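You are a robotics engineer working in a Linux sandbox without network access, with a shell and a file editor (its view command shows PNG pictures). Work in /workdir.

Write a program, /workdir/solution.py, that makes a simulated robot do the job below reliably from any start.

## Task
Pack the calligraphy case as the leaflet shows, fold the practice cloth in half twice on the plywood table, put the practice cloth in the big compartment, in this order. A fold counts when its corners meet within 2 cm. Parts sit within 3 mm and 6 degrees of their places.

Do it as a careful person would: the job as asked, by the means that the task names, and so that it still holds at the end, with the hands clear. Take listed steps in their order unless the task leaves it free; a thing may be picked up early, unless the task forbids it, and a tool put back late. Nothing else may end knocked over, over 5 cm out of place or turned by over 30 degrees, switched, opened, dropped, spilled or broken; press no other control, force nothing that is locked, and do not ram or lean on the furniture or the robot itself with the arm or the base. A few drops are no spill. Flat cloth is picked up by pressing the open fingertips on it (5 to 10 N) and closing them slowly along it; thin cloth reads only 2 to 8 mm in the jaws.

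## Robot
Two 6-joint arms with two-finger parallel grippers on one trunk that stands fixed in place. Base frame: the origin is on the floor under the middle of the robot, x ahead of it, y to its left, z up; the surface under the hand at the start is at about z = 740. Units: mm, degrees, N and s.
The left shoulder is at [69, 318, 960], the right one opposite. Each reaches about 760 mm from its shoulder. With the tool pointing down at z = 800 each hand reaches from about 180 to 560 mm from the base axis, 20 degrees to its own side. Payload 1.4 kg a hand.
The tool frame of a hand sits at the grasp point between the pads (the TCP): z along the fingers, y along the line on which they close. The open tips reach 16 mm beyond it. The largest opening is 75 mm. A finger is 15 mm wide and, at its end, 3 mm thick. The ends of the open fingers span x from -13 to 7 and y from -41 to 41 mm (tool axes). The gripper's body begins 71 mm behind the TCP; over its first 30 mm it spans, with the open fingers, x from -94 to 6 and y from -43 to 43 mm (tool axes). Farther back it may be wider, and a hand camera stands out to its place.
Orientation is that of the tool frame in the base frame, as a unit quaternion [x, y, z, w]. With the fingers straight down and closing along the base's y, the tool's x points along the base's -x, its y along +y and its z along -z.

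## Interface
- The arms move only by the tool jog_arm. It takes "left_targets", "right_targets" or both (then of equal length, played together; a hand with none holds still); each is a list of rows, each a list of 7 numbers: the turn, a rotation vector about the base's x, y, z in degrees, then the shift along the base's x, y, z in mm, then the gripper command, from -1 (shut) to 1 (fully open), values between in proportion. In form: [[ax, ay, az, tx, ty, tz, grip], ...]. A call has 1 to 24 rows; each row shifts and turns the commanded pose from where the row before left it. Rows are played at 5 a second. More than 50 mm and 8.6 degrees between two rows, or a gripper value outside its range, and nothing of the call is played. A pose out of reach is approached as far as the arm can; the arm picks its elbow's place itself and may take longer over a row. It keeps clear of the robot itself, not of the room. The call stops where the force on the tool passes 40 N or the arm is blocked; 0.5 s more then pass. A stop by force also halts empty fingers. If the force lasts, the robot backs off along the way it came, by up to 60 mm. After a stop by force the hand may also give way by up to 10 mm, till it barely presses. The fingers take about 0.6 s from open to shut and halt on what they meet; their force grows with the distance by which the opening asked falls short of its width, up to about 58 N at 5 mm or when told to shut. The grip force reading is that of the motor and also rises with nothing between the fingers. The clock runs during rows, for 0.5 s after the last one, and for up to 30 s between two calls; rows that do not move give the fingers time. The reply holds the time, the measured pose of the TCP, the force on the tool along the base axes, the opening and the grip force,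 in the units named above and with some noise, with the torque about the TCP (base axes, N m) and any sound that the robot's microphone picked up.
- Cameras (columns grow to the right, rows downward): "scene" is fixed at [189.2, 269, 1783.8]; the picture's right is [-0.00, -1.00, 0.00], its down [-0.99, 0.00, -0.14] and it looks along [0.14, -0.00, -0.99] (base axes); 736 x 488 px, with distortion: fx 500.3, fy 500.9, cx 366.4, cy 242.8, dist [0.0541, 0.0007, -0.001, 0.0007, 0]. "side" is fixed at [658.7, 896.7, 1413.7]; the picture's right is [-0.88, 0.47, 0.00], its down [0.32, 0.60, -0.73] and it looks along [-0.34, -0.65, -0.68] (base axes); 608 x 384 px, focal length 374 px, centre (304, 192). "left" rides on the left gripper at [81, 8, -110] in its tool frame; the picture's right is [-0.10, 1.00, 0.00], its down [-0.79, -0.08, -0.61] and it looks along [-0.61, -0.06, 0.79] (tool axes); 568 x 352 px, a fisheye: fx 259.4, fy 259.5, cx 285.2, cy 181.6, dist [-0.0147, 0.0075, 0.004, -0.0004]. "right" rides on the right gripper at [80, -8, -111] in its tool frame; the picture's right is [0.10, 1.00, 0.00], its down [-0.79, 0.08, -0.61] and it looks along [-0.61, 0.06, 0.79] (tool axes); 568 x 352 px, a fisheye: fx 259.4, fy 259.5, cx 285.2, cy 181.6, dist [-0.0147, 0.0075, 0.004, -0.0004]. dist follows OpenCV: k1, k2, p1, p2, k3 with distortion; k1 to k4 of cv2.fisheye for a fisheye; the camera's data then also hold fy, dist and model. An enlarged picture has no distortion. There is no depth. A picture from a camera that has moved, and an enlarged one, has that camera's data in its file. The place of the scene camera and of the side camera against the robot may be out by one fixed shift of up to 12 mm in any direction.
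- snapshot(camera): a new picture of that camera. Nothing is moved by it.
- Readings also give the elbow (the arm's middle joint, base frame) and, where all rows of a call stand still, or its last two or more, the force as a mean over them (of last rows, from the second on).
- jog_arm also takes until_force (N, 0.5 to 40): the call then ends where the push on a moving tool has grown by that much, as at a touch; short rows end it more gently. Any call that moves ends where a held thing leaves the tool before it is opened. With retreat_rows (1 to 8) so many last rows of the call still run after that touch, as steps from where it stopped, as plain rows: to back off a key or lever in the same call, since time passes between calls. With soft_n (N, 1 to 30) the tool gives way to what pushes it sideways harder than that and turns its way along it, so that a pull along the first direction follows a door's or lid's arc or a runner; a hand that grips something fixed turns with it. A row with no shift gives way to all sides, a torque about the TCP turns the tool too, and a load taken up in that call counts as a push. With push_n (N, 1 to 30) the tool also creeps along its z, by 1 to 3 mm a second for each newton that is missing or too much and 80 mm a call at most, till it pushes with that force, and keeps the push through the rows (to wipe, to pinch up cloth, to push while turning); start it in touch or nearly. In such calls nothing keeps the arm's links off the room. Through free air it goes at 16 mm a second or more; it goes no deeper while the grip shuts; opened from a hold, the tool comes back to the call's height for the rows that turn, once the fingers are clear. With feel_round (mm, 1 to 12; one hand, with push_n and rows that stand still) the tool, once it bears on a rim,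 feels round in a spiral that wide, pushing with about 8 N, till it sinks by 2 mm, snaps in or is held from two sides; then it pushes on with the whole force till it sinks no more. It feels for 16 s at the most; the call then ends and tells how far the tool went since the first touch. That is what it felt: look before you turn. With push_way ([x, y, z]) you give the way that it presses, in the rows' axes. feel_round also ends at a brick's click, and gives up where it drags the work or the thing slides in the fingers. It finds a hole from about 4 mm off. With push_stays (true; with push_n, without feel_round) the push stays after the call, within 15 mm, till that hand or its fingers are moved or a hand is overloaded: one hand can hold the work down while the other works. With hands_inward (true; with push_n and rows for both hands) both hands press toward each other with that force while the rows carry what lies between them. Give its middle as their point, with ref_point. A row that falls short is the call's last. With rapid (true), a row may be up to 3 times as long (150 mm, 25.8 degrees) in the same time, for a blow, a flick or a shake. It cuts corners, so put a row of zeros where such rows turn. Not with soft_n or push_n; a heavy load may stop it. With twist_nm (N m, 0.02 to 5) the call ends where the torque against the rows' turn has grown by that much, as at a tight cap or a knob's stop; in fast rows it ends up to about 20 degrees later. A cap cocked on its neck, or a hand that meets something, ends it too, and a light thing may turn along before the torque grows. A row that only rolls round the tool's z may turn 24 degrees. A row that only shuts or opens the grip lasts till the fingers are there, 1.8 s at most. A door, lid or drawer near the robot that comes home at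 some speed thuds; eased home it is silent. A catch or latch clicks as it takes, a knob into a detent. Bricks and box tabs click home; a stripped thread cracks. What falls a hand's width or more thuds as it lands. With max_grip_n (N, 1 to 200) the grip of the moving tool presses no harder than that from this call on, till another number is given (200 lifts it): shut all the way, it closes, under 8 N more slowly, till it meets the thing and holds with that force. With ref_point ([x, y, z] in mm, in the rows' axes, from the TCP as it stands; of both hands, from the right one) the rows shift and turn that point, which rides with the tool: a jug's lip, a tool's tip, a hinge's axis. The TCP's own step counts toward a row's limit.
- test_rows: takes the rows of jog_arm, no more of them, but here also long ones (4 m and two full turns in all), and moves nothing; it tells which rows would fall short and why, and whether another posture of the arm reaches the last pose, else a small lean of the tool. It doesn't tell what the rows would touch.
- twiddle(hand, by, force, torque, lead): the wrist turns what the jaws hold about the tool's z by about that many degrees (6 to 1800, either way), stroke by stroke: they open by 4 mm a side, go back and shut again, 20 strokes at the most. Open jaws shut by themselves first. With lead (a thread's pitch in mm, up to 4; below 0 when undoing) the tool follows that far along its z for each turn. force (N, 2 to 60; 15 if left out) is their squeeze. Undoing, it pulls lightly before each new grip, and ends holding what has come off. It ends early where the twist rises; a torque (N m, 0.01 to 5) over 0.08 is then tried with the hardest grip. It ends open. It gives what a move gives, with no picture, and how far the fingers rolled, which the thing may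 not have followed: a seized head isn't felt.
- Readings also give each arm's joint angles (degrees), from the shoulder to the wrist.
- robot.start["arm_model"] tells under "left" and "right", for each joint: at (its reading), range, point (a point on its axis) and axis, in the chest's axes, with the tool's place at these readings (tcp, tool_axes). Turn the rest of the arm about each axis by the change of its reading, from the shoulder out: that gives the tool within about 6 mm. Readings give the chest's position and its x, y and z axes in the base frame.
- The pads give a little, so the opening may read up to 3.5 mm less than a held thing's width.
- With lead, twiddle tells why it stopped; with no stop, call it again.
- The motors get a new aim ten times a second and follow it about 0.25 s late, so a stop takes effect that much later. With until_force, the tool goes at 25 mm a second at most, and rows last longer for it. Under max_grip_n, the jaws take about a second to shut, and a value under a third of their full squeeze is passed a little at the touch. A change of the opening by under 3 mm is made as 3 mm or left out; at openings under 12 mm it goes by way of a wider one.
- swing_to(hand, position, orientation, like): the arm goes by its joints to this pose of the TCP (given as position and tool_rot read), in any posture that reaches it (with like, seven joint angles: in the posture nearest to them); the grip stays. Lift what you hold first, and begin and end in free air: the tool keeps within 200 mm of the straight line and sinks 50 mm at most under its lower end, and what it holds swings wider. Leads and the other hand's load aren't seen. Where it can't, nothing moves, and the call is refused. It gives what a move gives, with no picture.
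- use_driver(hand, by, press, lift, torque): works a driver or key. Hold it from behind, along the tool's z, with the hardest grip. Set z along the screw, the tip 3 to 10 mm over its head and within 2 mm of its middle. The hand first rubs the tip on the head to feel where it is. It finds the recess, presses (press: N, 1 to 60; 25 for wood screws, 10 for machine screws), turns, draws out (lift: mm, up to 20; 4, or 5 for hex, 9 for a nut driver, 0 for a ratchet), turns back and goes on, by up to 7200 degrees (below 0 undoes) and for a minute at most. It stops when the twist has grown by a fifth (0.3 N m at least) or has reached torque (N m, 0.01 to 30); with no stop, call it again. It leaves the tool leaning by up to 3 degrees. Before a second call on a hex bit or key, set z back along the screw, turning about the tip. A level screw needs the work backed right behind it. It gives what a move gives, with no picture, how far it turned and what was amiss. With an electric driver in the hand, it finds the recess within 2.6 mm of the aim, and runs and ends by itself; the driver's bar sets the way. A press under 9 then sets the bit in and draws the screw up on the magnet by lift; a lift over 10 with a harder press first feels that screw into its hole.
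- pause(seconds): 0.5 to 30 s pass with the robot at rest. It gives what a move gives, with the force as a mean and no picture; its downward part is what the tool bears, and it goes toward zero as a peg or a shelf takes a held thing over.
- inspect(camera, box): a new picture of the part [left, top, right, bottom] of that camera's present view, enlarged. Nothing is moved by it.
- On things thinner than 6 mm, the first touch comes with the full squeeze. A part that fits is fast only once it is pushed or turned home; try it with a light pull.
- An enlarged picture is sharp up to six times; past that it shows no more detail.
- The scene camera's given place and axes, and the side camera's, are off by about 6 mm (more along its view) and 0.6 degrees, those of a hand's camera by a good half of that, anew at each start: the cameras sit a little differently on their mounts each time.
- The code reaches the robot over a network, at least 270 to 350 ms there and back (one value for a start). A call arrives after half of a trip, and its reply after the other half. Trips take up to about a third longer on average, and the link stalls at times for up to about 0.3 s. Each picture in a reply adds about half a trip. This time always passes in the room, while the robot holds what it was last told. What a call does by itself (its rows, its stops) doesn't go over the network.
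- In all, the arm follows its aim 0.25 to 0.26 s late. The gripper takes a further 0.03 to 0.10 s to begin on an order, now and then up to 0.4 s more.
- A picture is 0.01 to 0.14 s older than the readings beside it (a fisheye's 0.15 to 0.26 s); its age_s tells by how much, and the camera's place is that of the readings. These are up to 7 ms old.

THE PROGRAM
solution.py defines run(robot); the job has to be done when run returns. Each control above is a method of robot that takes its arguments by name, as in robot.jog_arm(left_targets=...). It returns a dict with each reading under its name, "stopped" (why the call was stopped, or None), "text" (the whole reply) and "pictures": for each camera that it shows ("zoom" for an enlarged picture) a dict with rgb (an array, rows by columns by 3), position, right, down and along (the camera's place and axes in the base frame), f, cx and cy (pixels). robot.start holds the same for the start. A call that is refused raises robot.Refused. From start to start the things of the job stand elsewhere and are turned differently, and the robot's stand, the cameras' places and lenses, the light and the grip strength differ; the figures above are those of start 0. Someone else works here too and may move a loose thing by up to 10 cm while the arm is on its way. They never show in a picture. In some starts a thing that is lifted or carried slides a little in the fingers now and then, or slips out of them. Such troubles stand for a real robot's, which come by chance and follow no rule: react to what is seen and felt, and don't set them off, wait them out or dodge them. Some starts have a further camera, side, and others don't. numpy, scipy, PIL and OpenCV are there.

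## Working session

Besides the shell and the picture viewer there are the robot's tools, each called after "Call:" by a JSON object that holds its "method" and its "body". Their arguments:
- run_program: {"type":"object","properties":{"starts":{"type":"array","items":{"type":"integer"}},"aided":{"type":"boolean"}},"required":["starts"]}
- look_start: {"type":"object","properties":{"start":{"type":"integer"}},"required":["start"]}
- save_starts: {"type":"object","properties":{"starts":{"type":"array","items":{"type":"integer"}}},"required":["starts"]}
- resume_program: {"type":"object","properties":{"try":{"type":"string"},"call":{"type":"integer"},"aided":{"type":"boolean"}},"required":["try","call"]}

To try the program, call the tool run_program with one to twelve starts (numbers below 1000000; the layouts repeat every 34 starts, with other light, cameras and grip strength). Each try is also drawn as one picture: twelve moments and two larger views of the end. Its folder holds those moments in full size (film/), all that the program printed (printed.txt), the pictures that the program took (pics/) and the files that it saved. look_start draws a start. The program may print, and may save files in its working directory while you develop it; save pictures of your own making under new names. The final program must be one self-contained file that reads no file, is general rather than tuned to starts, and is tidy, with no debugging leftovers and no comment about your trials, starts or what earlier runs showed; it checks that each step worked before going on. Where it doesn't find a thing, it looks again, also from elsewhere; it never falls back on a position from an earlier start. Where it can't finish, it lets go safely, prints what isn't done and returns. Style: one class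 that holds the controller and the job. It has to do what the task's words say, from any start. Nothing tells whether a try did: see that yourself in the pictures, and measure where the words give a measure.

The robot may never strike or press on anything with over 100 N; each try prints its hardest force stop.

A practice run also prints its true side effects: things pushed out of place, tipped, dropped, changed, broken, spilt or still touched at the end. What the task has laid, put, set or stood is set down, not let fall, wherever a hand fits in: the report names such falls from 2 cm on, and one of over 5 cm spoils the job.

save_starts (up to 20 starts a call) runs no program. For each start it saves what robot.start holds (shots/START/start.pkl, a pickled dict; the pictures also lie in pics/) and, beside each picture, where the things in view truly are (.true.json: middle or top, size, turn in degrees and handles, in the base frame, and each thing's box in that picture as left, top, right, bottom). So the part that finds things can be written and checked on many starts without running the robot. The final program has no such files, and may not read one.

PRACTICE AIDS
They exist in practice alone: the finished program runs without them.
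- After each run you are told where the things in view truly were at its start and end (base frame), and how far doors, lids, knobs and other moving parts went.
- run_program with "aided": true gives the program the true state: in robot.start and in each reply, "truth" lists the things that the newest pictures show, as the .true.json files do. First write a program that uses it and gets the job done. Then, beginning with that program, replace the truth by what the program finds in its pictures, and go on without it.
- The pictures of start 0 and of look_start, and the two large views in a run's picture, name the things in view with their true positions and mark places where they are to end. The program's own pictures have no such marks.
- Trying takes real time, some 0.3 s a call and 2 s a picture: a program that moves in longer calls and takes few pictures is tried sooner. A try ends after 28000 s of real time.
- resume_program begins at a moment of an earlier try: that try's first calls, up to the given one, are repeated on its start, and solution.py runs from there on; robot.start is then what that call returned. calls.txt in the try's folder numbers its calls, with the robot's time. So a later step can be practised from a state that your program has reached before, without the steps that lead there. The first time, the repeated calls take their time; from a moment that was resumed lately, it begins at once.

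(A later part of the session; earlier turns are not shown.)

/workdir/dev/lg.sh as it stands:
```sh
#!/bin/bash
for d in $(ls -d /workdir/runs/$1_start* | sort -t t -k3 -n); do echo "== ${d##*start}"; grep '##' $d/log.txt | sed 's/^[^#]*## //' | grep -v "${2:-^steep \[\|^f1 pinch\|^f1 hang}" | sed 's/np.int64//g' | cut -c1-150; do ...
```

Call:
{"method": "run_program", "body": {"starts": [3,37,71,105,139,173,207,241], "aided": true}}

```text
start 3: the program ran to its end; ended at 262 s after 152 calls; force stops 0; side effects: cal cloth is still touched; picture: runs/037_start3/film.png
truly, at the start (base frame, mm): beige writing brush middle [413.0, 528.0, 764.0], turned -90.0 degrees; brass paperweight middle [498.0, 610.0, 749.0], turned -85.0 degrees; brown writing brush middle [413.0, 488.0, 764.0], turned -90.0 degrees; brass paperweight middle [529.0, 567.0, 758.0], turned -81.0 degrees; ink stone middle [238.0, 375.0, 758.0], turned -5.0 degrees; black ink bottle middle [486.0, 443.0, 782.0], turned -90.0 degrees; stone seal middle [558.0, 520.0, 777.0], turned 13.0 degrees; seal paste pot middle [512.0, 383.0, 760.0], turned 121.0 degrees; ink stone cover middle [408.0, 405.0, 757.0], turned -90.0 degrees; paste pot cover middle [548.0, 467.0, 763.0], turned -90.0 degrees; practice cloth middle [414.0, 170.0, 741.0], its own corners [[240.0, 314.0, 741.0], [237.0, 40.0, 741.0], [580.0, 32.0, 741.0], [583.0, 305.0, 741.0]], 100% lying open; plywood table top [598.0, 155.0, 740.0], turned 90.0 degrees; big compartment top [398.0, -95.0, 744.0], turned -90.0 degrees; calligraphy case middle [398.0, -190.0, 753.0], turned -90.0 degrees; calligraphy parts board middle [413.0, 475.0, 750.0], turned -90.0 degrees
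truly, at the end (base frame, mm): beige writing brush middle [413.0, 528.0, 764.0], turned -90.0 degrees; brass paperweight middle [498.0, 610.0, 749.0], turned -85.0 degrees; brown writing brush middle [413.0, 488.0, 764.0], turned -90.0 degrees; brass paperweight middle [529.0, 567.0, 758.0], turned -81.0 degrees; ink stone middle [238.0, 375.0, 758.0], turned -5.0 degrees; black ink bottle middle [486.0, 443.0, 782.0], turned -90.0 degrees; stone seal middle [558.0, 520.0, 777.0], turned 13.0 degrees; seal paste pot middle [512.0, 383.0, 760.0], turned 121.0 degrees; ink stone cover middle [408.0, 405.0, 757.0], turned -90.0 degrees; paste pot cover middle [548.0, 467.0, 763.0], turned -90.0 degrees; practice cloth middle [370.0, 135.0, 743.0], its own corners [[496.0, 245.0, 741.0], [230.0, 180.0, 743.0], [212.0, 172.0, 741.0], [474.0, 249.0, 741.0]], 52% lying open; plywood table top [598.0, 155.0, 740.0], turned 90.0 degrees; big compartment top [398.0, -95.0, 744.0], turned -90.0 degrees; calligraphy leaflet middle [735.0, 167.0, 873.0], turned -84.0 degrees; calligraphy case middle [398.0, -190.0, 753.0], turned -90.0 degrees; calligraphy parts board middle [413.0, 475.0, 750.0], turned -90.0 degrees

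start 37: the program ran to its end; ended at 279 s after 153 calls; force stops 0; side effects: cal cloth is still touched; picture: runs/037_start37/film.png
truly, at the start (base frame, mm): beige writing brush middle [413.0, 528.0, 764.0], turned -90.0 degrees; brass paperweight middle [498.0, 610.0, 749.0], turned -85.0 degrees; brown writing brush middle [413.0, 488.0, 764.0], turned -90.0 degrees; brass paperweight middle [529.0, 567.0, 758.0], turned -81.0 degrees; ink stone middle [238.0, 375.0, 758.0], turned -5.0 degrees; black ink bottle middle [486.0, 443.0, 782.0], turned -90.0 degrees; stone seal middle [558.0, 520.0, 777.0], turned 13.0 degrees; seal paste pot middle [512.0, 383.0, 760.0], turned 121.0 degrees; ink stone cover middle [408.0, 405.0, 757.0], turned -90.0 degrees; paste pot cover middle [548.0, 467.0, 763.0], turned -90.0 degrees; practice cloth middle [414.0, 170.0, 741.0], its own corners [[240.0, 314.0, 741.0], [237.0, 40.0, 741.0], [580.0, 32.0, 741.0], [583.0, 305.0, 741.0]], 100% lying open; plywood table top [598.0, 155.0, 740.0], turned 90.0 degrees; big compartment top [398.0, -95.0, 744.0], turned -90.0 degrees; calligraphy parts board middle [413.0, 475.0, 750.0], turned -90.0 degrees; calligraphy case middle [398.0, -190.0, 753.0], turned -90.0 degrees
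truly, at the end (base frame, mm): beige writing brush middle [413.0, 528.0, 764.0], turned -90.0 degrees; brass paperweight middle [498.0, 610.0, 749.0], turned -85.0 degrees; brown writing brush middle [413.0, 488.0, 764.0], turned -90.0 degrees; brass paperweight middle [529.0, 567.0, 758.0], turned -81.0 degrees; ink stone middle [238.0, 375.0, 758.0], turned -5.0 degrees; black ink bottle middle [486.0, 443.0, 782.0], turned -90.0 degrees; stone seal middle [558.0, 520.0, 777.0], turned 13.0 degrees; seal paste pot middle [512.0, 383.0, 760.0], turned 121.0 degrees; ink stone cover middle [408.0, 405.0, 757.0], turned -90.0 degrees; paste pot cover middle [548.0, 467.0, 763.0], turned -90.0 degrees; practice cloth middle [355.0, 137.0, 743.0], its own corners [[461.0, 263.0, 741.0], [204.0, 169.0, 742.0], [214.0, 141.0, 741.0], [469.0, 223.0, 741.0]], 49% lying open; plywood table top [598.0, 155.0, 740.0], turned 90.0 degrees; big compartment top [398.0, -95.0, 744.0], turned -90.0 degrees; calligraphy leaflet middle [735.0, 167.0, 873.0], turned -84.0 degrees; calligraphy case middle [398.0, -190.0, 753.0], turned -90.0 degrees; calligraphy parts board middle [413.0, 475.0, 750.0], turned -90.0 degrees

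start 71: the program ran to its end; ended at 273 s after 149 calls; force stops 0; side effects: cal cloth is still touched; picture: runs/037_start71/film.png
truly, at the start (base frame, mm): beige writing brush middle [413.0, 528.0, 764.0], turned -90.0 degrees; brass paperweight middle [498.0, 610.0, 749.0], turned -85.0 degrees; brown writing brush middle [413.0, 488.0, 764.0], turned -90.0 degrees; brass paperweight middle [529.0, 567.0, 758.0], turned -81.0 degrees; ink stone middle [238.0, 375.0, 758.0], turned -5.0 degrees; black ink bottle middle [486.0, 443.0, 782.0], turned -90.0 degrees; stone seal middle [558.0, 520.0, 777.0], turned 13.0 degrees; seal paste pot middle [512.0, 383.0, 760.0], turned 121.0 degrees; ink stone cover middle [408.0, 405.0, 757.0], turned -90.0 degrees; paste pot cover middle [548.0, 467.0, 763.0], turned -90.0 degrees; practice cloth middle [414.0, 169.0, 741.0], its own corners [[240.0, 314.0, 741.0], [237.0, 40.0, 741.0], [580.0, 32.0, 741.0], [583.0, 305.0, 741.0]], 100% lying open; plywood table top [598.0, 155.0, 740.0], turned 90.0 degrees; big compartment top [398.0, -95.0, 744.0], turned -90.0 degrees; calligraphy parts board middle [413.0, 475.0, 750.0], turned -90.0 degrees; calligraphy case middle [398.0, -190.0, 753.0], turned -90.0 degrees
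truly, at the end (base frame, mm): beige writing brush middle [413.0, 528.0, 764.0], turned -90.0 degrees; brass paperweight middle [498.0, 610.0, 749.0], turned -85.0 degrees; brown writing brush middle [413.0, 488.0, 764.0], turned -90.0 degrees; brass paperweight middle [529.0, 567.0, 758.0], turned -81.0 degrees; ink stone middle [238.0, 375.0, 758.0], turned -5.0 degrees; black ink bottle middle [486.0, 443.0, 782.0], turned -90.0 degrees; stone seal middle [558.0, 520.0, 777.0], turned 13.0 degrees; seal paste pot middle [512.0, 383.0, 760.0], turned 121.0 degrees; ink stone cover middle [408.0, 405.0, 757.0], turned -90.0 degrees; paste pot cover middle [548.0, 467.0, 763.0], turned -90.0 degrees; practice cloth middle [371.0, 141.0, 743.0], its own corners [[477.0, 268.0, 741.0], [218.0, 177.0, 743.0], [221.0, 178.0, 741.0], [484.0, 250.0, 741.0]], 51% lying open; plywood table top [598.0, 155.0, 740.0], turned 90.0 degrees; big compartment top [398.0, -95.0, 744.0], turned -90.0 degrees; calligraphy leaflet middle [735.0, 166.0, 873.0], turned -84.0 degrees; calligraphy case middle [398.0, -190.0, 753.0], turned -90.0 degrees; calligraphy parts board middle [413.0, 475.0, 750.0], turned -90.0 degrees

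start 105: the program ran to its end; ended at 280 s after 157 calls; force stops 0; side effects: cal cloth is still touched; picture: runs/037_start105/film.png
truly, at the start (base frame, mm): beige writing brush middle [413.0, 528.0, 764.0], turned -90.0 degrees; brass paperweight middle [498.0, 610.0, 749.0], turned -85.0 degrees; brown writing brush middle [413.0, 488.0, 764.0], turned -90.0 degrees; brass paperweight middle [529.0, 567.0, 758.0], turned -81.0 degrees; ink stone middle [238.0, 375.0, 758.0], turned -5.0 degrees; black ink bottle middle [486.0, 443.0, 782.0], turned -90.0 degrees; stone seal middle [558.0, 520.0, 777.0], turned 13.0 degrees; seal paste pot middle [512.0, 383.0, 760.0], turned 121.0 degrees; ink stone cover middle [408.0, 405.0, 757.0], turned -90.0 degrees; paste pot cover middle [548.0, 467.0, 763.0], turned -90.0 degrees; practice cloth middle [414.0, 169.0, 741.0], its own corners [[240.0, 314.0, 741.0], [237.0, 40.0, 741.0], [580.0, 32.0, 741.0], [583.0, 305.0, 741.0]], 100% lying open; plywood table top [598.0, 155.0, 740.0], turned 90.0 degrees; big compartment top [398.0, -95.0, 744.0], turned -90.0 degrees; calligraphy parts board middle [413.0, 475.0, 750.0], turned -90.0 degrees; calligraphy case middle [398.0, -190.0, 753.0], turned -90.0 degrees
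truly, at the end (base frame, mm): beige writing brush middle [413.0, 528.0, 764.0], turned -90.0 degrees; brass paperweight middle [498.0, 610.0, 749.0], turned -85.0 degrees; brown writing brush middle [413.0, 488.0, 764.0], turned -90.0 degrees; brass paperweight middle [529.0, 567.0, 758.0], turned -81.0 degrees; ink stone middle [238.0, 375.0, 758.0], turned -5.0 degrees; black ink bottle middle [486.0, 443.0, 782.0], turned -90.0 degrees; stone seal middle [558.0, 520.0, 777.0], turned 13.0 degrees; seal paste pot middle [512.0, 383.0, 760.0], turned 121.0 degrees; ink stone cover middle [408.0, 405.0, 757.0], turned -90.0 degrees; paste pot cover middle [548.0, 467.0, 763.0], turned -90.0 degrees; practice cloth middle [360.0, 140.0, 743.0], its own corners [[472.0, 259.0, 743.0], [211.0, 179.0, 743.0], [208.0, 176.0, 741.0], [468.0, 255.0, 741.0]], 51% lying open; plywood table top [598.0, 155.0, 740.0], turned 90.0 degrees; big compartment top [398.0, -95.0, 744.0], turned -90.0 degrees; calligraphy leaflet middle [735.0, 166.0, 873.0], turned -84.0 degrees; calligraphy case middle [398.0, -190.0, 753.0], turned -90.0 degrees; calligraphy parts board middle [413.0, 475.0, 750.0], turned -90.0 degrees

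start 139: the program ran to its end; ended at 276 s after 159 calls; force stops 0; side effects: cal cloth is still touched; picture: runs/037_start139/film.png
truly, at the start (base frame, mm): beige writing brush middle [413.0, 528.0, 764.0], turned -90.0 degrees; brass paperweight middle [498.0, 610.0, 749.0], turned -85.0 degrees; brown writing brush middle [413.0, 488.0, 764.0], turned -90.0 degrees; brass paperweight middle [529.0, 567.0, 758.0], turned -81.0 degrees; ink stone middle [238.0, 375.0, 758.0], turned -5.0 degrees; black ink bottle middle [486.0, 443.0, 782.0], turned -90.0 degrees; stone seal middle [558.0, 520.0, 777.0], turned 13.0 degrees; seal paste pot middle [512.0, 383.0, 760.0], turned 121.0 degrees; ink stone cover middle [408.0, 405.0, 757.0], turned -90.0 degrees; paste pot cover middle [548.0, 467.0, 763.0], turned -90.0 degrees; practice cloth middle [414.0, 169.0, 741.0], its own corners [[240.0, 314.0, 741.0], [237.0, 40.0, 741.0], [580.0, 32.0, 741.0], [583.0, 305.0, 741.0]], 100% lying open; plywood table top [598.0, 155.0, 740.0], turned 90.0 degrees; big compartment top [398.0, -95.0, 744.0], turned -90.0 degrees; calligraphy parts board middle [413.0, 475.0, 750.0], turned -90.0 degrees; calligraphy case middle [398.0, -190.0, 753.0], turned -90.0 degrees
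truly, at the end (base frame, mm): beige writing brush middle [413.0, 528.0, 764.0], turned -90.0 degrees; brass paperweight middle [498.0, 610.0, 749.0], turned -85.0 degrees; brown writing brush middle [413.0, 488.0, 764.0], turned -90.0 degrees; brass paperweight middle [529.0, 567.0, 758.0], turned -81.0 degrees; ink stone middle [238.0, 375.0, 758.0], turned -5.0 degrees; black ink bottle middle [486.0, 443.0, 782.0], turned -90.0 degrees; stone seal middle [558.0, 520.0, 777.0], turned 13.0 degrees; seal paste pot middle [512.0, 383.0, 760.0], turned 121.0 degrees; ink stone cover middle [408.0, 405.0, 757.0], turned -90.0 degrees; paste pot cover middle [548.0, 467.0, 763.0], turned -90.0 degrees; practice cloth middle [359.0, 136.0, 745.0], its own corners [[468.0, 262.0, 742.0], [209.0, 175.0, 742.0], [207.0, 166.0, 741.0], [467.0, 248.0, 741.0]], 50% lying open; plywood table top [598.0, 155.0, 740.0], turned 90.0 degrees; big compartment top [398.0, -95.0, 744.0], turned -90.0 degrees; calligraphy leaflet middle [735.0, 166.0, 873.0], turned -84.0 degrees; calligraphy case middle [398.0, -190.0, 753.0], turned -90.0 degrees; calligraphy parts board middle [413.0, 475.0, 750.0], turned -90.0 degrees

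start 173: the program ran to its end; ended at 278 s after 157 calls; force stops 0; side effects: cal cloth is still touched; picture: runs/037_start173/film.png
truly, at the start (base frame, mm): beige writing brush middle [413.0, 528.0, 764.0], turned -90.0 degrees; brass paperweight middle [498.0, 610.0, 749.0], turned -85.0 degrees; brown writing brush middle [413.0, 488.0, 764.0], turned -90.0 degrees; brass paperweight middle [529.0, 567.0, 758.0], turned -81.0 degrees; ink stone middle [238.0, 375.0, 758.0], turned -5.0 degrees; black ink bottle middle [486.0, 443.0, 782.0], turned -90.0 degrees; stone seal middle [558.0, 520.0, 777.0], turned 13.0 degrees; seal paste pot middle [512.0, 383.0, 760.0], turned 121.0 degrees; ink stone cover middle [408.0, 405.0, 757.0], turned -90.0 degrees; paste pot cover middle [548.0, 467.0, 763.0], turned -90.0 degrees; practice cloth middle [414.0, 169.0, 741.0], its own corners [[240.0, 314.0, 741.0], [237.0, 40.0, 741.0], [580.0, 32.0, 741.0], [583.0, 305.0, 741.0]], 100% lying open; plywood table top [598.0, 155.0, 740.0], turned 90.0 degrees; big compartment top [398.0, -95.0, 744.0], turned -90.0 degrees; calligraphy case middle [398.0, -190.0, 753.0], turned -90.0 degrees; calligraphy parts board middle [413.0, 475.0, 750.0], turned -90.0 degrees
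truly, at the end (base frame, mm): beige writing brush middle [413.0, 528.0, 764.0], turned -90.0 degrees; brass paperweight middle [498.0, 610.0, 749.0], turned -85.0 degrees; brown writing brush middle [413.0, 488.0, 764.0], turned -90.0 degrees; brass paperweight middle [529.0, 567.0, 758.0], turned -81.0 degrees; ink stone middle [238.0, 375.0, 758.0], turned -5.0 degrees; black ink bottle middle [486.0, 443.0, 782.0], turned -90.0 degrees; stone seal middle [558.0, 520.0, 777.0], turned 13.0 degrees; seal paste pot middle [512.0, 383.0, 760.0], turned 121.0 degrees; ink stone cover middle [408.0, 405.0, 757.0], turned -90.0 degrees; paste pot cover middle [548.0, 467.0, 763.0], turned -90.0 degrees; practice cloth middle [359.0, 137.0, 743.0], its own corners [[467.0, 258.0, 741.0], [209.0, 170.0, 741.0], [217.0, 143.0, 741.0], [473.0, 222.0, 741.0]], 49% lying open; plywood table top [598.0, 155.0, 740.0], turned 90.0 degrees; big compartment top [398.0, -95.0, 744.0], turned -90.0 degrees; calligraphy leaflet middle [735.0, 166.0, 873.0], turned -84.0 degrees; calligraphy case middle [398.0, -190.0, 753.0], turned -90.0 degrees; calligraphy parts board middle [413.0, 475.0, 750.0], turned -90.0 degrees

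start 207: the program ran to its end; ended at 272 s after 152 calls; force stops 0; side effects: cal cloth is still touched; picture: runs/037_start207/film.png
truly, at the start (base frame, mm): beige writing brush middle [413.0, 528.0, 764.0], turned -90.0 degrees; brass paperweight middle [498.0, 610.0, 749.0], turned -85.0 degrees; brown writing brush middle [413.0, 488.0, 764.0], turned -90.0 degrees; brass paperweight middle [529.0, 567.0, 758.0], turned -81.0 degrees; ink stone middle [238.0, 375.0, 758.0], turned -5.0 degrees; black ink bottle middle [486.0, 443.0, 782.0], turned -90.0 degrees; stone seal middle [558.0, 520.0, 777.0], turned 13.0 degrees; seal paste pot middle [512.0, 383.0, 760.0], turned 121.0 degrees; ink stone cover middle [408.0, 405.0, 757.0], turned -90.0 degrees; paste pot cover middle [548.0, 467.0, 763.0], turned -90.0 degrees; practice cloth middle [414.0, 169.0, 741.0], its own corners [[240.0, 314.0, 741.0], [237.0, 40.0, 741.0], [580.0, 32.0, 741.0], [583.0, 305.0, 741.0]], 100% lying open; plywood table top [598.0, 155.0, 740.0], turned 90.0 degrees; big compartment top [398.0, -95.0, 744.0], turned -90.0 degrees; calligraphy parts board middle [413.0, 475.0, 750.0], turned -90.0 degrees; calligraphy case middle [398.0, -190.0, 753.0], turned -90.0 degrees
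truly, at the end (base frame, mm): beige writing brush middle [413.0, 528.0, 764.0], turned -90.0 degrees; brass paperweight middle [498.0, 610.0, 749.0], turned -85.0 degrees; brown writing brush middle [413.0, 488.0, 764.0], turned -90.0 degrees; brass paperweight middle [529.0, 567.0, 758.0], turned -81.0 degrees; ink stone middle [238.0, 375.0, 758.0], turned -5.0 degrees; black ink bottle middle [486.0, 443.0, 782.0], turned -90.0 degrees; stone seal middle [558.0, 520.0, 777.0], turned 13.0 degrees; seal paste pot middle [512.0, 383.0, 760.0], turned 121.0 degrees; ink stone cover middle [408.0, 405.0, 757.0], turned -90.0 degrees; paste pot cover middle [548.0, 467.0, 763.0], turned -90.0 degrees; practice cloth middle [363.0, 138.0, 743.0], its own corners [[474.0, 261.0, 741.0], [214.0, 175.0, 742.0], [212.0, 174.0, 741.0], [460.0, 224.0, 741.0]], 50% lying open; plywood table top [598.0, 155.0, 740.0], turned 90.0 degrees; big compartment top [398.0, -95.0, 744.0], turned -90.0 degrees; calligraphy leaflet middle [735.0, 166.0, 873.0], turned -84.0 degrees; calligraphy case middle [398.0, -190.0, 753.0], turned -90.0 degrees; calligraphy parts board middle [413.0, 475.0, 750.0], turned -90.0 degrees

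start 241: the program ran to its end; ended at 289 s after 166 calls; force stops 0; side effects: cal cloth is still touched; picture: runs/037_start241/film.png
truly, at the start (base frame, mm): beige writing brush middle [413.0, 528.0, 764.0], turned -90.0 degrees; brass paperweight middle [498.0, 610.0, 749.0], turned -85.0 degrees; brown writing brush middle [413.0, 488.0, 764.0], turned -90.0 degrees; brass paperweight middle [529.0, 567.0, 758.0], turned -81.0 degrees; ink stone middle [238.0, 375.0, 758.0], turned -5.0 degrees; black ink bottle middle [486.0, 443.0, 782.0], turned -90.0 degrees; stone seal middle [558.0, 520.0, 777.0], turned 13.0 degrees; seal paste pot middle [512.0, 383.0, 760.0], turned 121.0 degrees; ink stone cover middle [408.0, 405.0, 757.0], turned -90.0 degrees; paste pot cover middle [548.0, 467.0, 763.0], turned -90.0 degrees; practice cloth middle [414.0, 169.0, 741.0], its own corners [[240.0, 314.0, 741.0], [237.0, 40.0, 741.0], [580.0, 32.0, 741.0], [583.0, 305.0, 741.0]], 100% lying open; plywood table top [598.0, 155.0, 740.0], turned 90.0 degrees; big compartment top [398.0, -95.0, 744.0], turned -90.0 degrees; calligraphy parts board middle [413.0, 475.0, 750.0], turned -90.0 degrees; calligraphy case middle [398.0, -190.0, 753.0], turned -90.0 degrees
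truly, at the end (base frame, mm): beige writing brush middle [413.0, 528.0, 764.0], turned -90.0 degrees; brass paperweight middle [498.0, 610.0, 749.0], turned -85.0 degrees; brown writing brush middle [413.0, 488.0, 764.0], turned -90.0 degrees; brass paperweight middle [529.0, 567.0, 758.0], turned -81.0 degrees; ink stone middle [238.0, 375.0, 758.0], turned -5.0 degrees; black ink bottle middle [486.0, 443.0, 782.0], turned -90.0 degrees; stone seal middle [558.0, 520.0, 777.0], turned 13.0 degrees; seal paste pot middle [512.0, 383.0, 760.0], turned 121.0 degrees; ink stone cover middle [408.0, 405.0, 757.0], turned -90.0 degrees; paste pot cover middle [548.0, 467.0, 763.0], turned -90.0 degrees; practice cloth middle [365.0, 138.0, 743.0], its own corners [[479.0, 256.0, 741.0], [217.0, 177.0, 741.0], [224.0, 146.0, 741.0], [480.0, 221.0, 741.0]], 48% lying open; plywood table top [598.0, 155.0, 740.0], turned 90.0 degrees; big compartment top [398.0, -95.0, 744.0], turned -90.0 degrees; calligraphy leaflet middle [735.0, 166.0, 873.0], turned -84.0 degrees; calligraphy case middle [398.0, -190.0, 753.0], turned -90.0 degrees; calligraphy parts board middle [413.0, 475.0, 750.0], turned -90.0 degrees
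```

```bash
cd /workdir
dev/lg.sh 037 '^c[0-9]' | cut -c1-118
```

```text
== 3
x-3.0(0.60) x0.5(0.36) [2.0, 2.0]
after  hang [134,151,159,146] [[20,-23],[8,-14]]
std     [10,50] [-5,25] 18,-23|9,-15   17,-24|7,-18   25,-29|22,-21  -2,-19|9,-17   -8,-17|3,-17  
shallow [5,45] [-5,25] 10,-26|17,-21  7,-22|12,-21   -6,-22|16,-22  -9,-22|16,-22  -8,-18|2,-16  
sweep   [10,50] [-5,25] 11,-25|21,-22  -19,-24|7,-24  -24,-24|2,-25  -25,-23|1,-26  -25,-23|1,-25 
high    [5,45] [0,35] 13,-24|4,-23   4,-22|14,-22   -6,-23|15,-23  -7,-23|12,-22  -10,-23|10,-22
flat    [5,45] [-5,30] 9,-24|5,-22    -19,-25|10,-26 -21,-23|5,-25  -21,-24|4,-25  -22,-23|3,-24 
drop    [5,40] [-5,25] 8,-25|9,-23    27,-20|22,-17  18,-20|23,-18  7,-19|23,-17   -11,-20|4,-19 
long    [5,45] [-5,25] 8,-23|4,-21    -8,-22|11,-21  -14,-23|12,-22 -13,-23|10,-22 -11,-20|2,-20 
== 37
x-2.0(0.68) x-1.5(0.34) [2.4, 2.2]
after  hang [156,149,158,151] [[16,-1],[20,-1]]
shallow [10,45] [0,25] 2,-1|24,0      0,0|26,-2      8,-5|35,-4     8,-6|35,-3     7,-3|1,-1     
sweep   [5,40] [0,25] 9,-1|23,0      7,-4|7,1       9,-6|5,-1      9,-5|3,-2      9,-4|1,-1     
high    [10,45] [5,40] 4,-2|30,-1     3,-2|32,0      5,-3|29,-4     5,-3|29,-2     4,-2|-5,0     
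flat    [10,45] [0,30] 9,-3|21,0      3,-6|11,-2     5,-7|7,-4      4,-8|5,-4      6,-7|3,-4     
drop    [10,40] [0,25] 7,-5|23,-3     16,-4|36,0     37,-5|37,-5    37,-6|33,-4    37,-7|34,-4   
long    [10,50] [0,25] 20,-3|28,-2    36,-6|33,-2    37,-7|30,-4    37,-5|30,0     36,-4|30,0    
std     [10,40] [0,25] 19,-5|26,-2    42,-5|29,0     40,-6|29,-1    39,-5|28,0     41,-5|30,1    
== 71
x-3.0(0.60) x2.5(0.32) [2.0, 2.0]
after  hang [143,157,163,143] [[3,-3],[3,-4]]
sweep   [0,50] [-10,25] 5,-3|10,-3     3,-2|8,-2      4,-2|4,-3      5,-3|2,-4      5,-3|0,-2     
high    [5,50] [0,45] 6,-2|8,-4      18,-3|11,-1    24,-1|13,-1    24,1|8,2       25,1|5,3      
flat    [5,50] [-10,25] 8,-4|3,-5      6,-3|13,-3     7,-4|9,-4      8,-4|8,-5      8,-5|3,-3     
drop    [5,45] [-10,25] 4,-4|4,-4      24,-4|23,-7    27,-5|29,-6    28,-3|19,-2    36,0|2,7      
long    [5,50] [-10,20] 9,-4|3,-6      5,-5|14,-5     5,-5|15,-6     5,-6|5,-6      7,-5|1,-3     
std     [0,45] [-10,25] 7,-5|4,-7      18,-7|15,-6    18,-6|16,-6    19,-5|9,-3     21,-1|0,1     
shallow [5,50] [-10,25] 7,-4|2,-6      23,-4|6,-3     23,-2|9,-1     23,-1|8,1      20,1|0,3      
== 105
x-6.0(0.47) x2.5(0.34) x-1.0(0.43) x-1.0(0.31) [2.1, 2.1]
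after  hang [151,149,157,150] [[4,-3],[12,-3]]
high    [5,45] [0,35] 3,-3|7,-3      14,-1|4,-3     14,-2|15,-4    14,-3|11,-1    14,-3|10,-3   
flat    [5,45] [-5,30] 4,-2|10,-2     9,-2|6,-2      10,-2|5,-3     10,-3|4,-2     9,-3|2,-2     
drop    [15,55] [-5,25] 5,-5|23,-5     21,-3|21,-3    23,-5|22,-4    24,-4|21,-3    31,-1|20,-1   
long    [5,45] [-5,25] 9,-3|13,-3     17,-2|21,-2    18,-3|22,-3    19,-2|15,-2    14,0|2,2      
std     [10,50] [-5,25] 12,-4|11,-5    12,-3|13,-4    11,-4|14,-5    12,-4|9,-3     11,-2|3,-1    
shallow [5,45] [-5,25] 15,-4|10,-4    20,-2|19,-3    19,-3|19,-4    19,-3|17,-2    11,0|2,-1     
sweep   [10,50] [-5,25] 8,-2|21,-2     3,-5|7,-5      3,-5|6,-5      3,-5|4,-4      3,-5|2,-4     
== 139
x-4.0(0.49) x1.0(0.30) x-1.5(0.48) x-1.0(0.31) [2.3, 1.9]
after  hang [150,154,161,149] [[4,-5],[15,-5]]
flat    [5,45] [0,35] 4,-4|28,-4     5,-6|20,-7     5,-8|13,-8     6,-7|10,-7     6,-6|5,-4     
drop    [15,55] [0,35] 4,-4|19,-6     17,-3|8,-2     17,-3|6,-2     41,2|22,3      39,2|19,4     
long    [5,45] [-5,25] 1,-6|9,-6      12,-6|21,-4    14,-6|21,-6    17,-5|12,-5    14,-3|2,-3    
std     [10,50] [0,35] 2,-6|5,-7      17,-5|13,-4    18,-5|14,-4    19,-2|7,0      10,-3|3,-2    
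shallow [5,45] [-5,25] 0,-7|6,-7      19,-5|16,-3    22,-6|18,-3    22,-3|15,-3    9,-4|2,-3     
sweep   [10,50] [0,35] 0,-5|15,-6     4,-8|7,-7      4,-8|5,-7      5,-8|5,-7      5,-8|2,-6     
high    [5,45] [0,35] 0,-5|6,-7      17,-5|17,-3    19,-6|17,-4    21,-3|14,-3    13,-5|8,-5    
== 173
x-6.5(0.60) x-0.5(0.40) x-1.5(0.57) x-0.5(0.42) [2.4, 2.4]
after  hang [152,146,159,154] [[19,-3],[17,-2]]
drop    [10,40] [0,25] 7,-3|17,-2     25,0|20,-3     39,-3|35,-4    40,-5|34,-4    40,-5|33,-1   
long    [10,50] [0,25] 26,-2|26,-2    36,-5|30,0     37,-5|28,-1    37,-5|28,0     38,-4|28,1    
std     [10,45] [0,25] 24,-3|30,-1    40,-6|30,-1    37,-7|30,-2    36,-6|29,-1    37,-7|29,-1   
shallow [10,45] [0,25] 26,-3|28,-2    48,-4|23,-3    39,-4|28,-3    39,-4|27,0     38,-3|27,0    
sweep   [5,40] [0,25] 27,-4|20,-2    44,-7|33,-1    38,-5|30,-2    38,-5|30,0     38,-5|30,0    
high    [10,45] [5,40] 25,-3|27,-2    42,-4|23,-1    40,-4|25,-1    39,-2|25,0     39,-3|25,0    
flat    [10,45] [0,30] 21,-4|25,-3    42,-3|30,-2    37,-5|28,-2    36,-6|29,-1    37,-6|28,-1   
== 207
x-1.0(0.57) x0.5(0.41) [1.9, 1.9]
after  hang [146,153,157,144] [[13,-9],[5,-1]]
long    [10,55] [0,40] 9,-8|9,-4      -3,-15|6,-4    18,-5|17,-5    17,-6|11,-4    22,-2|0,0     
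std     [5,45] [0,40] 8,-10|10,-7    17,-19|9,-2    31,-27|8,-6    26,-27|7,-5    29,-26|0,-3   
shallow [5,50] [0,40] 13,-34|7,-2    0,-18|10,-5    28,-25|7,-8    25,-28|6,-6    28,-27|1,-4   
sweep   [0,50] [0,40] 16,-33|8,-5    13,-34|8,-6    23,-29|7,-7    23,-30|6,-7    27,-28|1,-6   
high    [5,50] [0,50] 20,-38|6,-3    -3,-17|11,-8   24,-29|8,-8    24,-28|7,-9    24,-28|4,-8   
flat    [5,55] [0,40] 17,-32|11,-5   37,-31|11,-7   25,-28|8,-8    25,-29|7,-8    24,-28|2,-6   
drop    [5,45] [0,40] 22,-42|6,-1    21,-28|7,-2    34,-30|16,-6   35,-28|10,-4   31,-25|0,-2   
== 241
x-2.5(0.73) x3.5(0.36) x-3.5(0.71) x-1.0(0.36) x1.0(0.72) x3.0(0.37) [2.2, 2.2]
after  hang [143,149,158,150] [[3,-6],[11,-5]]
std     [10,50] [0,35] 4,-4|14,-3     5,-4|9,-7      14,-6|17,-7    16,-3|9,-1     14,2|-1,1     
shallow [10,50] [0,35] 4,-4|18,-5     18,-8|12,-4    30,-8|4,-8     29,-10|3,-8    -4,-9|1,-8    
sweep   [5,50] [0,35] 13,-6|14,-5    -2,-9|5,-7     -1,-9|3,-6     -1,-9|3,-6     -1,-8|0,-6    
high    [10,50] [-5,35] 12,-7|16,-5    34,-11|9,-6    31,-12|6,-9    30,-12|4,-10   -2,-11|6,-9   
flat    [10,50] [0,35] 11,-6|18,-6    -2,-12|6,-9    -3,-12|6,-8    -3,-12|5,-9    -1,-10|2,-7   
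drop    [0,35] [0,35] 10,-7|12,-6    21,-9|15,-7    35,-11|20,-9   35,-11|36,-5   37,-11|34,-3  
long    [5,45] [0,35] 19,-7|20,-6    38,-10|18,-5   34,-9|31,-4    35,-9|32,-3    34,-10|32,-3  
```

```bash
cd /workdir; ls src dev; wc -l src/*; cat src/38_cloth_model.py
```

```text
dev:
V.pkl
V2.pkl
__pycache__
ba.py
build.py
cam.py
cl.py
colours.pkl
data.py
ed.py
exp.py
fitcase.py
fr.py
g.py
kin.py
l.py
lab.py
lab10.py
lab11.py
lab12.py
lab13.py
lab14.py
lab15.py
lab3.py
lab4.py
lab5.py
lab6.py
lab7.py
lab8.py
lab9.py
lg.sh
m.py
main.py
mont.py
moved.py
o.txt
o1.txt
o2.txt
rig.py
rp.py
s7.py
sol_pack.py
t1.py
t10.py
t11.py
t12.py
t13.py
t14.py
t15.py
t16.py
t17.py
t18.py
t19.py
t2.py
t20.py
t21.py
t22.py
t23.py
t24.py
t25.py
t26.py
t27.py
t28.py
t29.py
t3.py
t30.py
t31.py
t32.py
t33.py
t34.py
t35.py
t36.py
t4.py
t40.py
t41.py
t42.py
t43.py
t44.py
t45.py
t46.py
t47.py
t48.py
t49.py
t5.py
t50.py
t51.py
t52.py
t53.py
t6.py
t60.py
t61.py
t7.py
t70.py
t71.py
t72.py
t73.py
t74.py
t75.py
t76.py
t77.py
t78.py
t8.py
t9.py
trace_.py
truth.py
vis.py
why.py
world.py
zm.py

src:
10_geometry.py
20_vision.py
30_things.py
35_ground.py
37_search.py
38_cloth_model.py
40_control.py
50_find.py
60_parts.py
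70_cloth.py
   190 src/10_geometry.py
   296 src/20_vision.py
   192 src/30_things.py
    60 src/35_ground.py
   269 src/37_search.py
   117 src/38_cloth_model.py
   373 src/40_control.py
    75 src/50_find.py
   343 src/60_parts.py
   197 src/70_cloth.py
  2112 total
# ------------------------------------------------------------------------------------------- cloth

CLOTH = np.array([343.0, 274.0])
BORDER = 13.7
ROLL = 46.0


def fingertips(yaw, tilt):
    """The tool pose that has the lower edge of the fingertips at the origin."""
    T = hand_pose(np.zeros(3), yaw, tilt)
    return lift(5.6 * np.abs(T[..., 2, 0])) @ T @ lift(-16)


def clearance(left, right):
    """The room between the arms for each pair of tool poses, with balls standing for the links."""
    balls = []
    for hand, T in zip(SIDE, (left, right)):
        top, elbow, bend, wrist = map(origin, chain(hand, backward(hand, T))[1:5])
        arm = np.stack([top, (top + elbow) / 2, elbow, (elbow + bend) / 2, bend, wrist], -2)
        tool = apply(T, [(0, 0, 0), (-22, 0, -38), (-58, 0, -90), (-25, 0, -90), (81, 0, -110)])
        balls.append(np.concatenate([arm, tool], -2))
    radii = np.array([70, 70, 84, 66, 80, 76, 20, 34, 50, 50, 44])
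    return (norm(balls[0][:, None, :, None] - balls[1][:, None]) - radii[:, None] - radii).min((2, 3))


def carrying(start, end, flap, height, over=0.0, roll=0.0):
    """Frames of a crease that is lifted at one place and dragged down flat at another.

    The crease runs along a frame's y. Its flaps, which are so long, trail along the last frame's x.
    The hands roll until they point along the flaps; upright, they would tuck the lower one under.
    """
    out = np.array([flap + 40, flap + 40, flap + 18, flap / 2 + 20, 42, 25, 0])
    up = np.array([flap + 22 + over, flap + 8 + over, flap - 20 + over, flap / 2, 24, height + 3, height])
    down, top = end @ shift(np.c_[out, 0 * out, up]), lift(flap + 36 + over) @ start
    spin, way = heading((inverse(start) @ end)[:3, X]), origin(down[0] - top)
    steps = np.linspace(0, 1, 2 + int(max(abs(spin) / 15, norm(way) / 70)))
    across = shift(np.outer(steps, way)) @ top @ turn(Z, spin * steps)
    frames = np.array([lift(25) @ start, lift(flap / 2) @ start, *across, *down[1:]])
    return frames @ turn(Y, -np.r_[roll, roll, roll + (ROLL - roll) * steps, np.full(6, ROLL)])


def cloth_outline(view, centre, table, blanked):
    """The points round the largest patch of the cloth's colour near a place."""
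    low = centre[:2] - 280
    tint = tints(plan_view(view, low, low + 560, TABLE + 4, 1.0)) - view.white
    red, blue, bright = np.moveaxis(cv2.GaussianBlur(tint, (3, 3), 0), -1, 0)
    mask = np.uint8((red < 0.3) & (np.abs(blue - 0.07) < 0.17) & (bright > -1))
    mask *= cover(np.zeros_like(mask), table - low, 1)
    for body in blanked:
        cover(mask, shadow(view, apply(body.pose, body.shape.points), TABLE + 4) - low, 0)
    for operation in (cv2.MORPH_CLOSE, cv2.MORPH_OPEN):
        mask = cv2.morphologyEx(mask, operation, np.ones((7, 7)))
    outlines, _ = cv2.findContours(mask, cv2.RETR_EXTERNAL, cv2.CHAIN_APPROX_NONE)
    return np.float32(low + max(outlines, key=cv2.contourArea, default=np.zeros((1, 1, 2)))[:, 0, ::-1])


def cloth_shape(points, yaw):
    """The rectangle round an outline, turned about by yaw, and the outline's corners.

    The corners are indexed by their side along the rectangle's x, then y, the lower first.
    """
    middle, _, angle = cv2.minAreaRect(points)
    frame = shift((*middle, TABLE + 1)) @ turn(Z, yaw + (angle - yaw + 45) % 90 - 45)
    points = np.c_[points, np.full(len(points), TABLE + 1)]
    flat = apply(inverse(frame), points)[:, :2]
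    corners = points[[[(flat @ (x, y)).argmax() for y in (-1, 1)] for x in (-1, 1)]]
    return Record(frame=frame, size=np.ptp(flat, axis=0), corners=corners,
                  area=cv2.contourArea(np.float32(flat)))


def crease_between(right, left):
    return shift((right + left) / 2) @ turn(Z, heading(left - right) - 90)


def cloth_tints(view, frame, xs, ys):
    """The tints on a grid in a frame's plane; NaN where the camera does not see it."""
    points = apply(frame, np.stack(np.broadcast_arrays(xs[:, None], ys, 0.0), -1))
    uv = project(view, points)
    seen = in_picture(view, uv)
    for body in riders(view):
        seen &= ~hidden(body, origin(eye_pose(view)), points.reshape(-1, 3)).reshape(seen.shape)
    return np.where(seen[..., None], tints(sample(view.picture['rgb'], uv)) - view.white, np.nan)


def mean_seen(values, axis):
    return np.nansum(values, axis) / np.where(np.isnan(values).all(axis), np.nan, np.isfinite(values).sum(axis))


def red_lines(profile):
    """How much redder than its surroundings each place is, in a profile with steps of 0.5 mm."""
    seen, red = np.isfinite(profile) * 1.0, np.nan_to_num(profile)
    near, wide = (gaussian_filter1d(red, s) / (gaussian_filter1d(seen, s) + 1e-6) for s in (2.5, 10))
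    return (near - wide) * (gaussian_filter1d(seen, 4) > 0.9)


def print_offset(view, frame, lines, gathers=(0,)):
    """Where along a frame's x the middle of the cloth is, by the red lines at these distances from it.

    The frame's y points into the cloth. A pinch has drawn the lines in by one of the gathers.
    """
    xs = np.arange(-200, 200, 0.5)
    red = red_lines(mean_seen(cloth_tints(view, frame, xs, np.arange(8, 40, 2.0))[..., 0], 1))
    offset, gather = grid(np.arange(-26, 26, 0.5), gathers)
    score = sum(np.interp(offset + side * (line - gather), xs, red) / (1 + line / 80)
                for line in lines for side in (1, -1))
    return offset[score.argmax()], score.max()


def edge_offsets(view, frame):
    """Where along a frame's y, which points into the cloth, it begins and its red border runs."""
    xs, ys = np.arange(-18, 19, 2.0), np.arange(-30, 50, 0.5)
    blue = mean_seen(cloth_tints(view, frame @ lift(-2), xs, ys)[..., 1], 0)
    red = red_lines(mean_seen(cloth_tints(view, frame, xs, ys)[..., 0], 0))
    beginning = ys[np.cumsum(np.nan_to_num(blue + 0.2)).argmin()]
    return beginning, ys[np.where(ys > beginning + 6, red, -1).argmax()]
```

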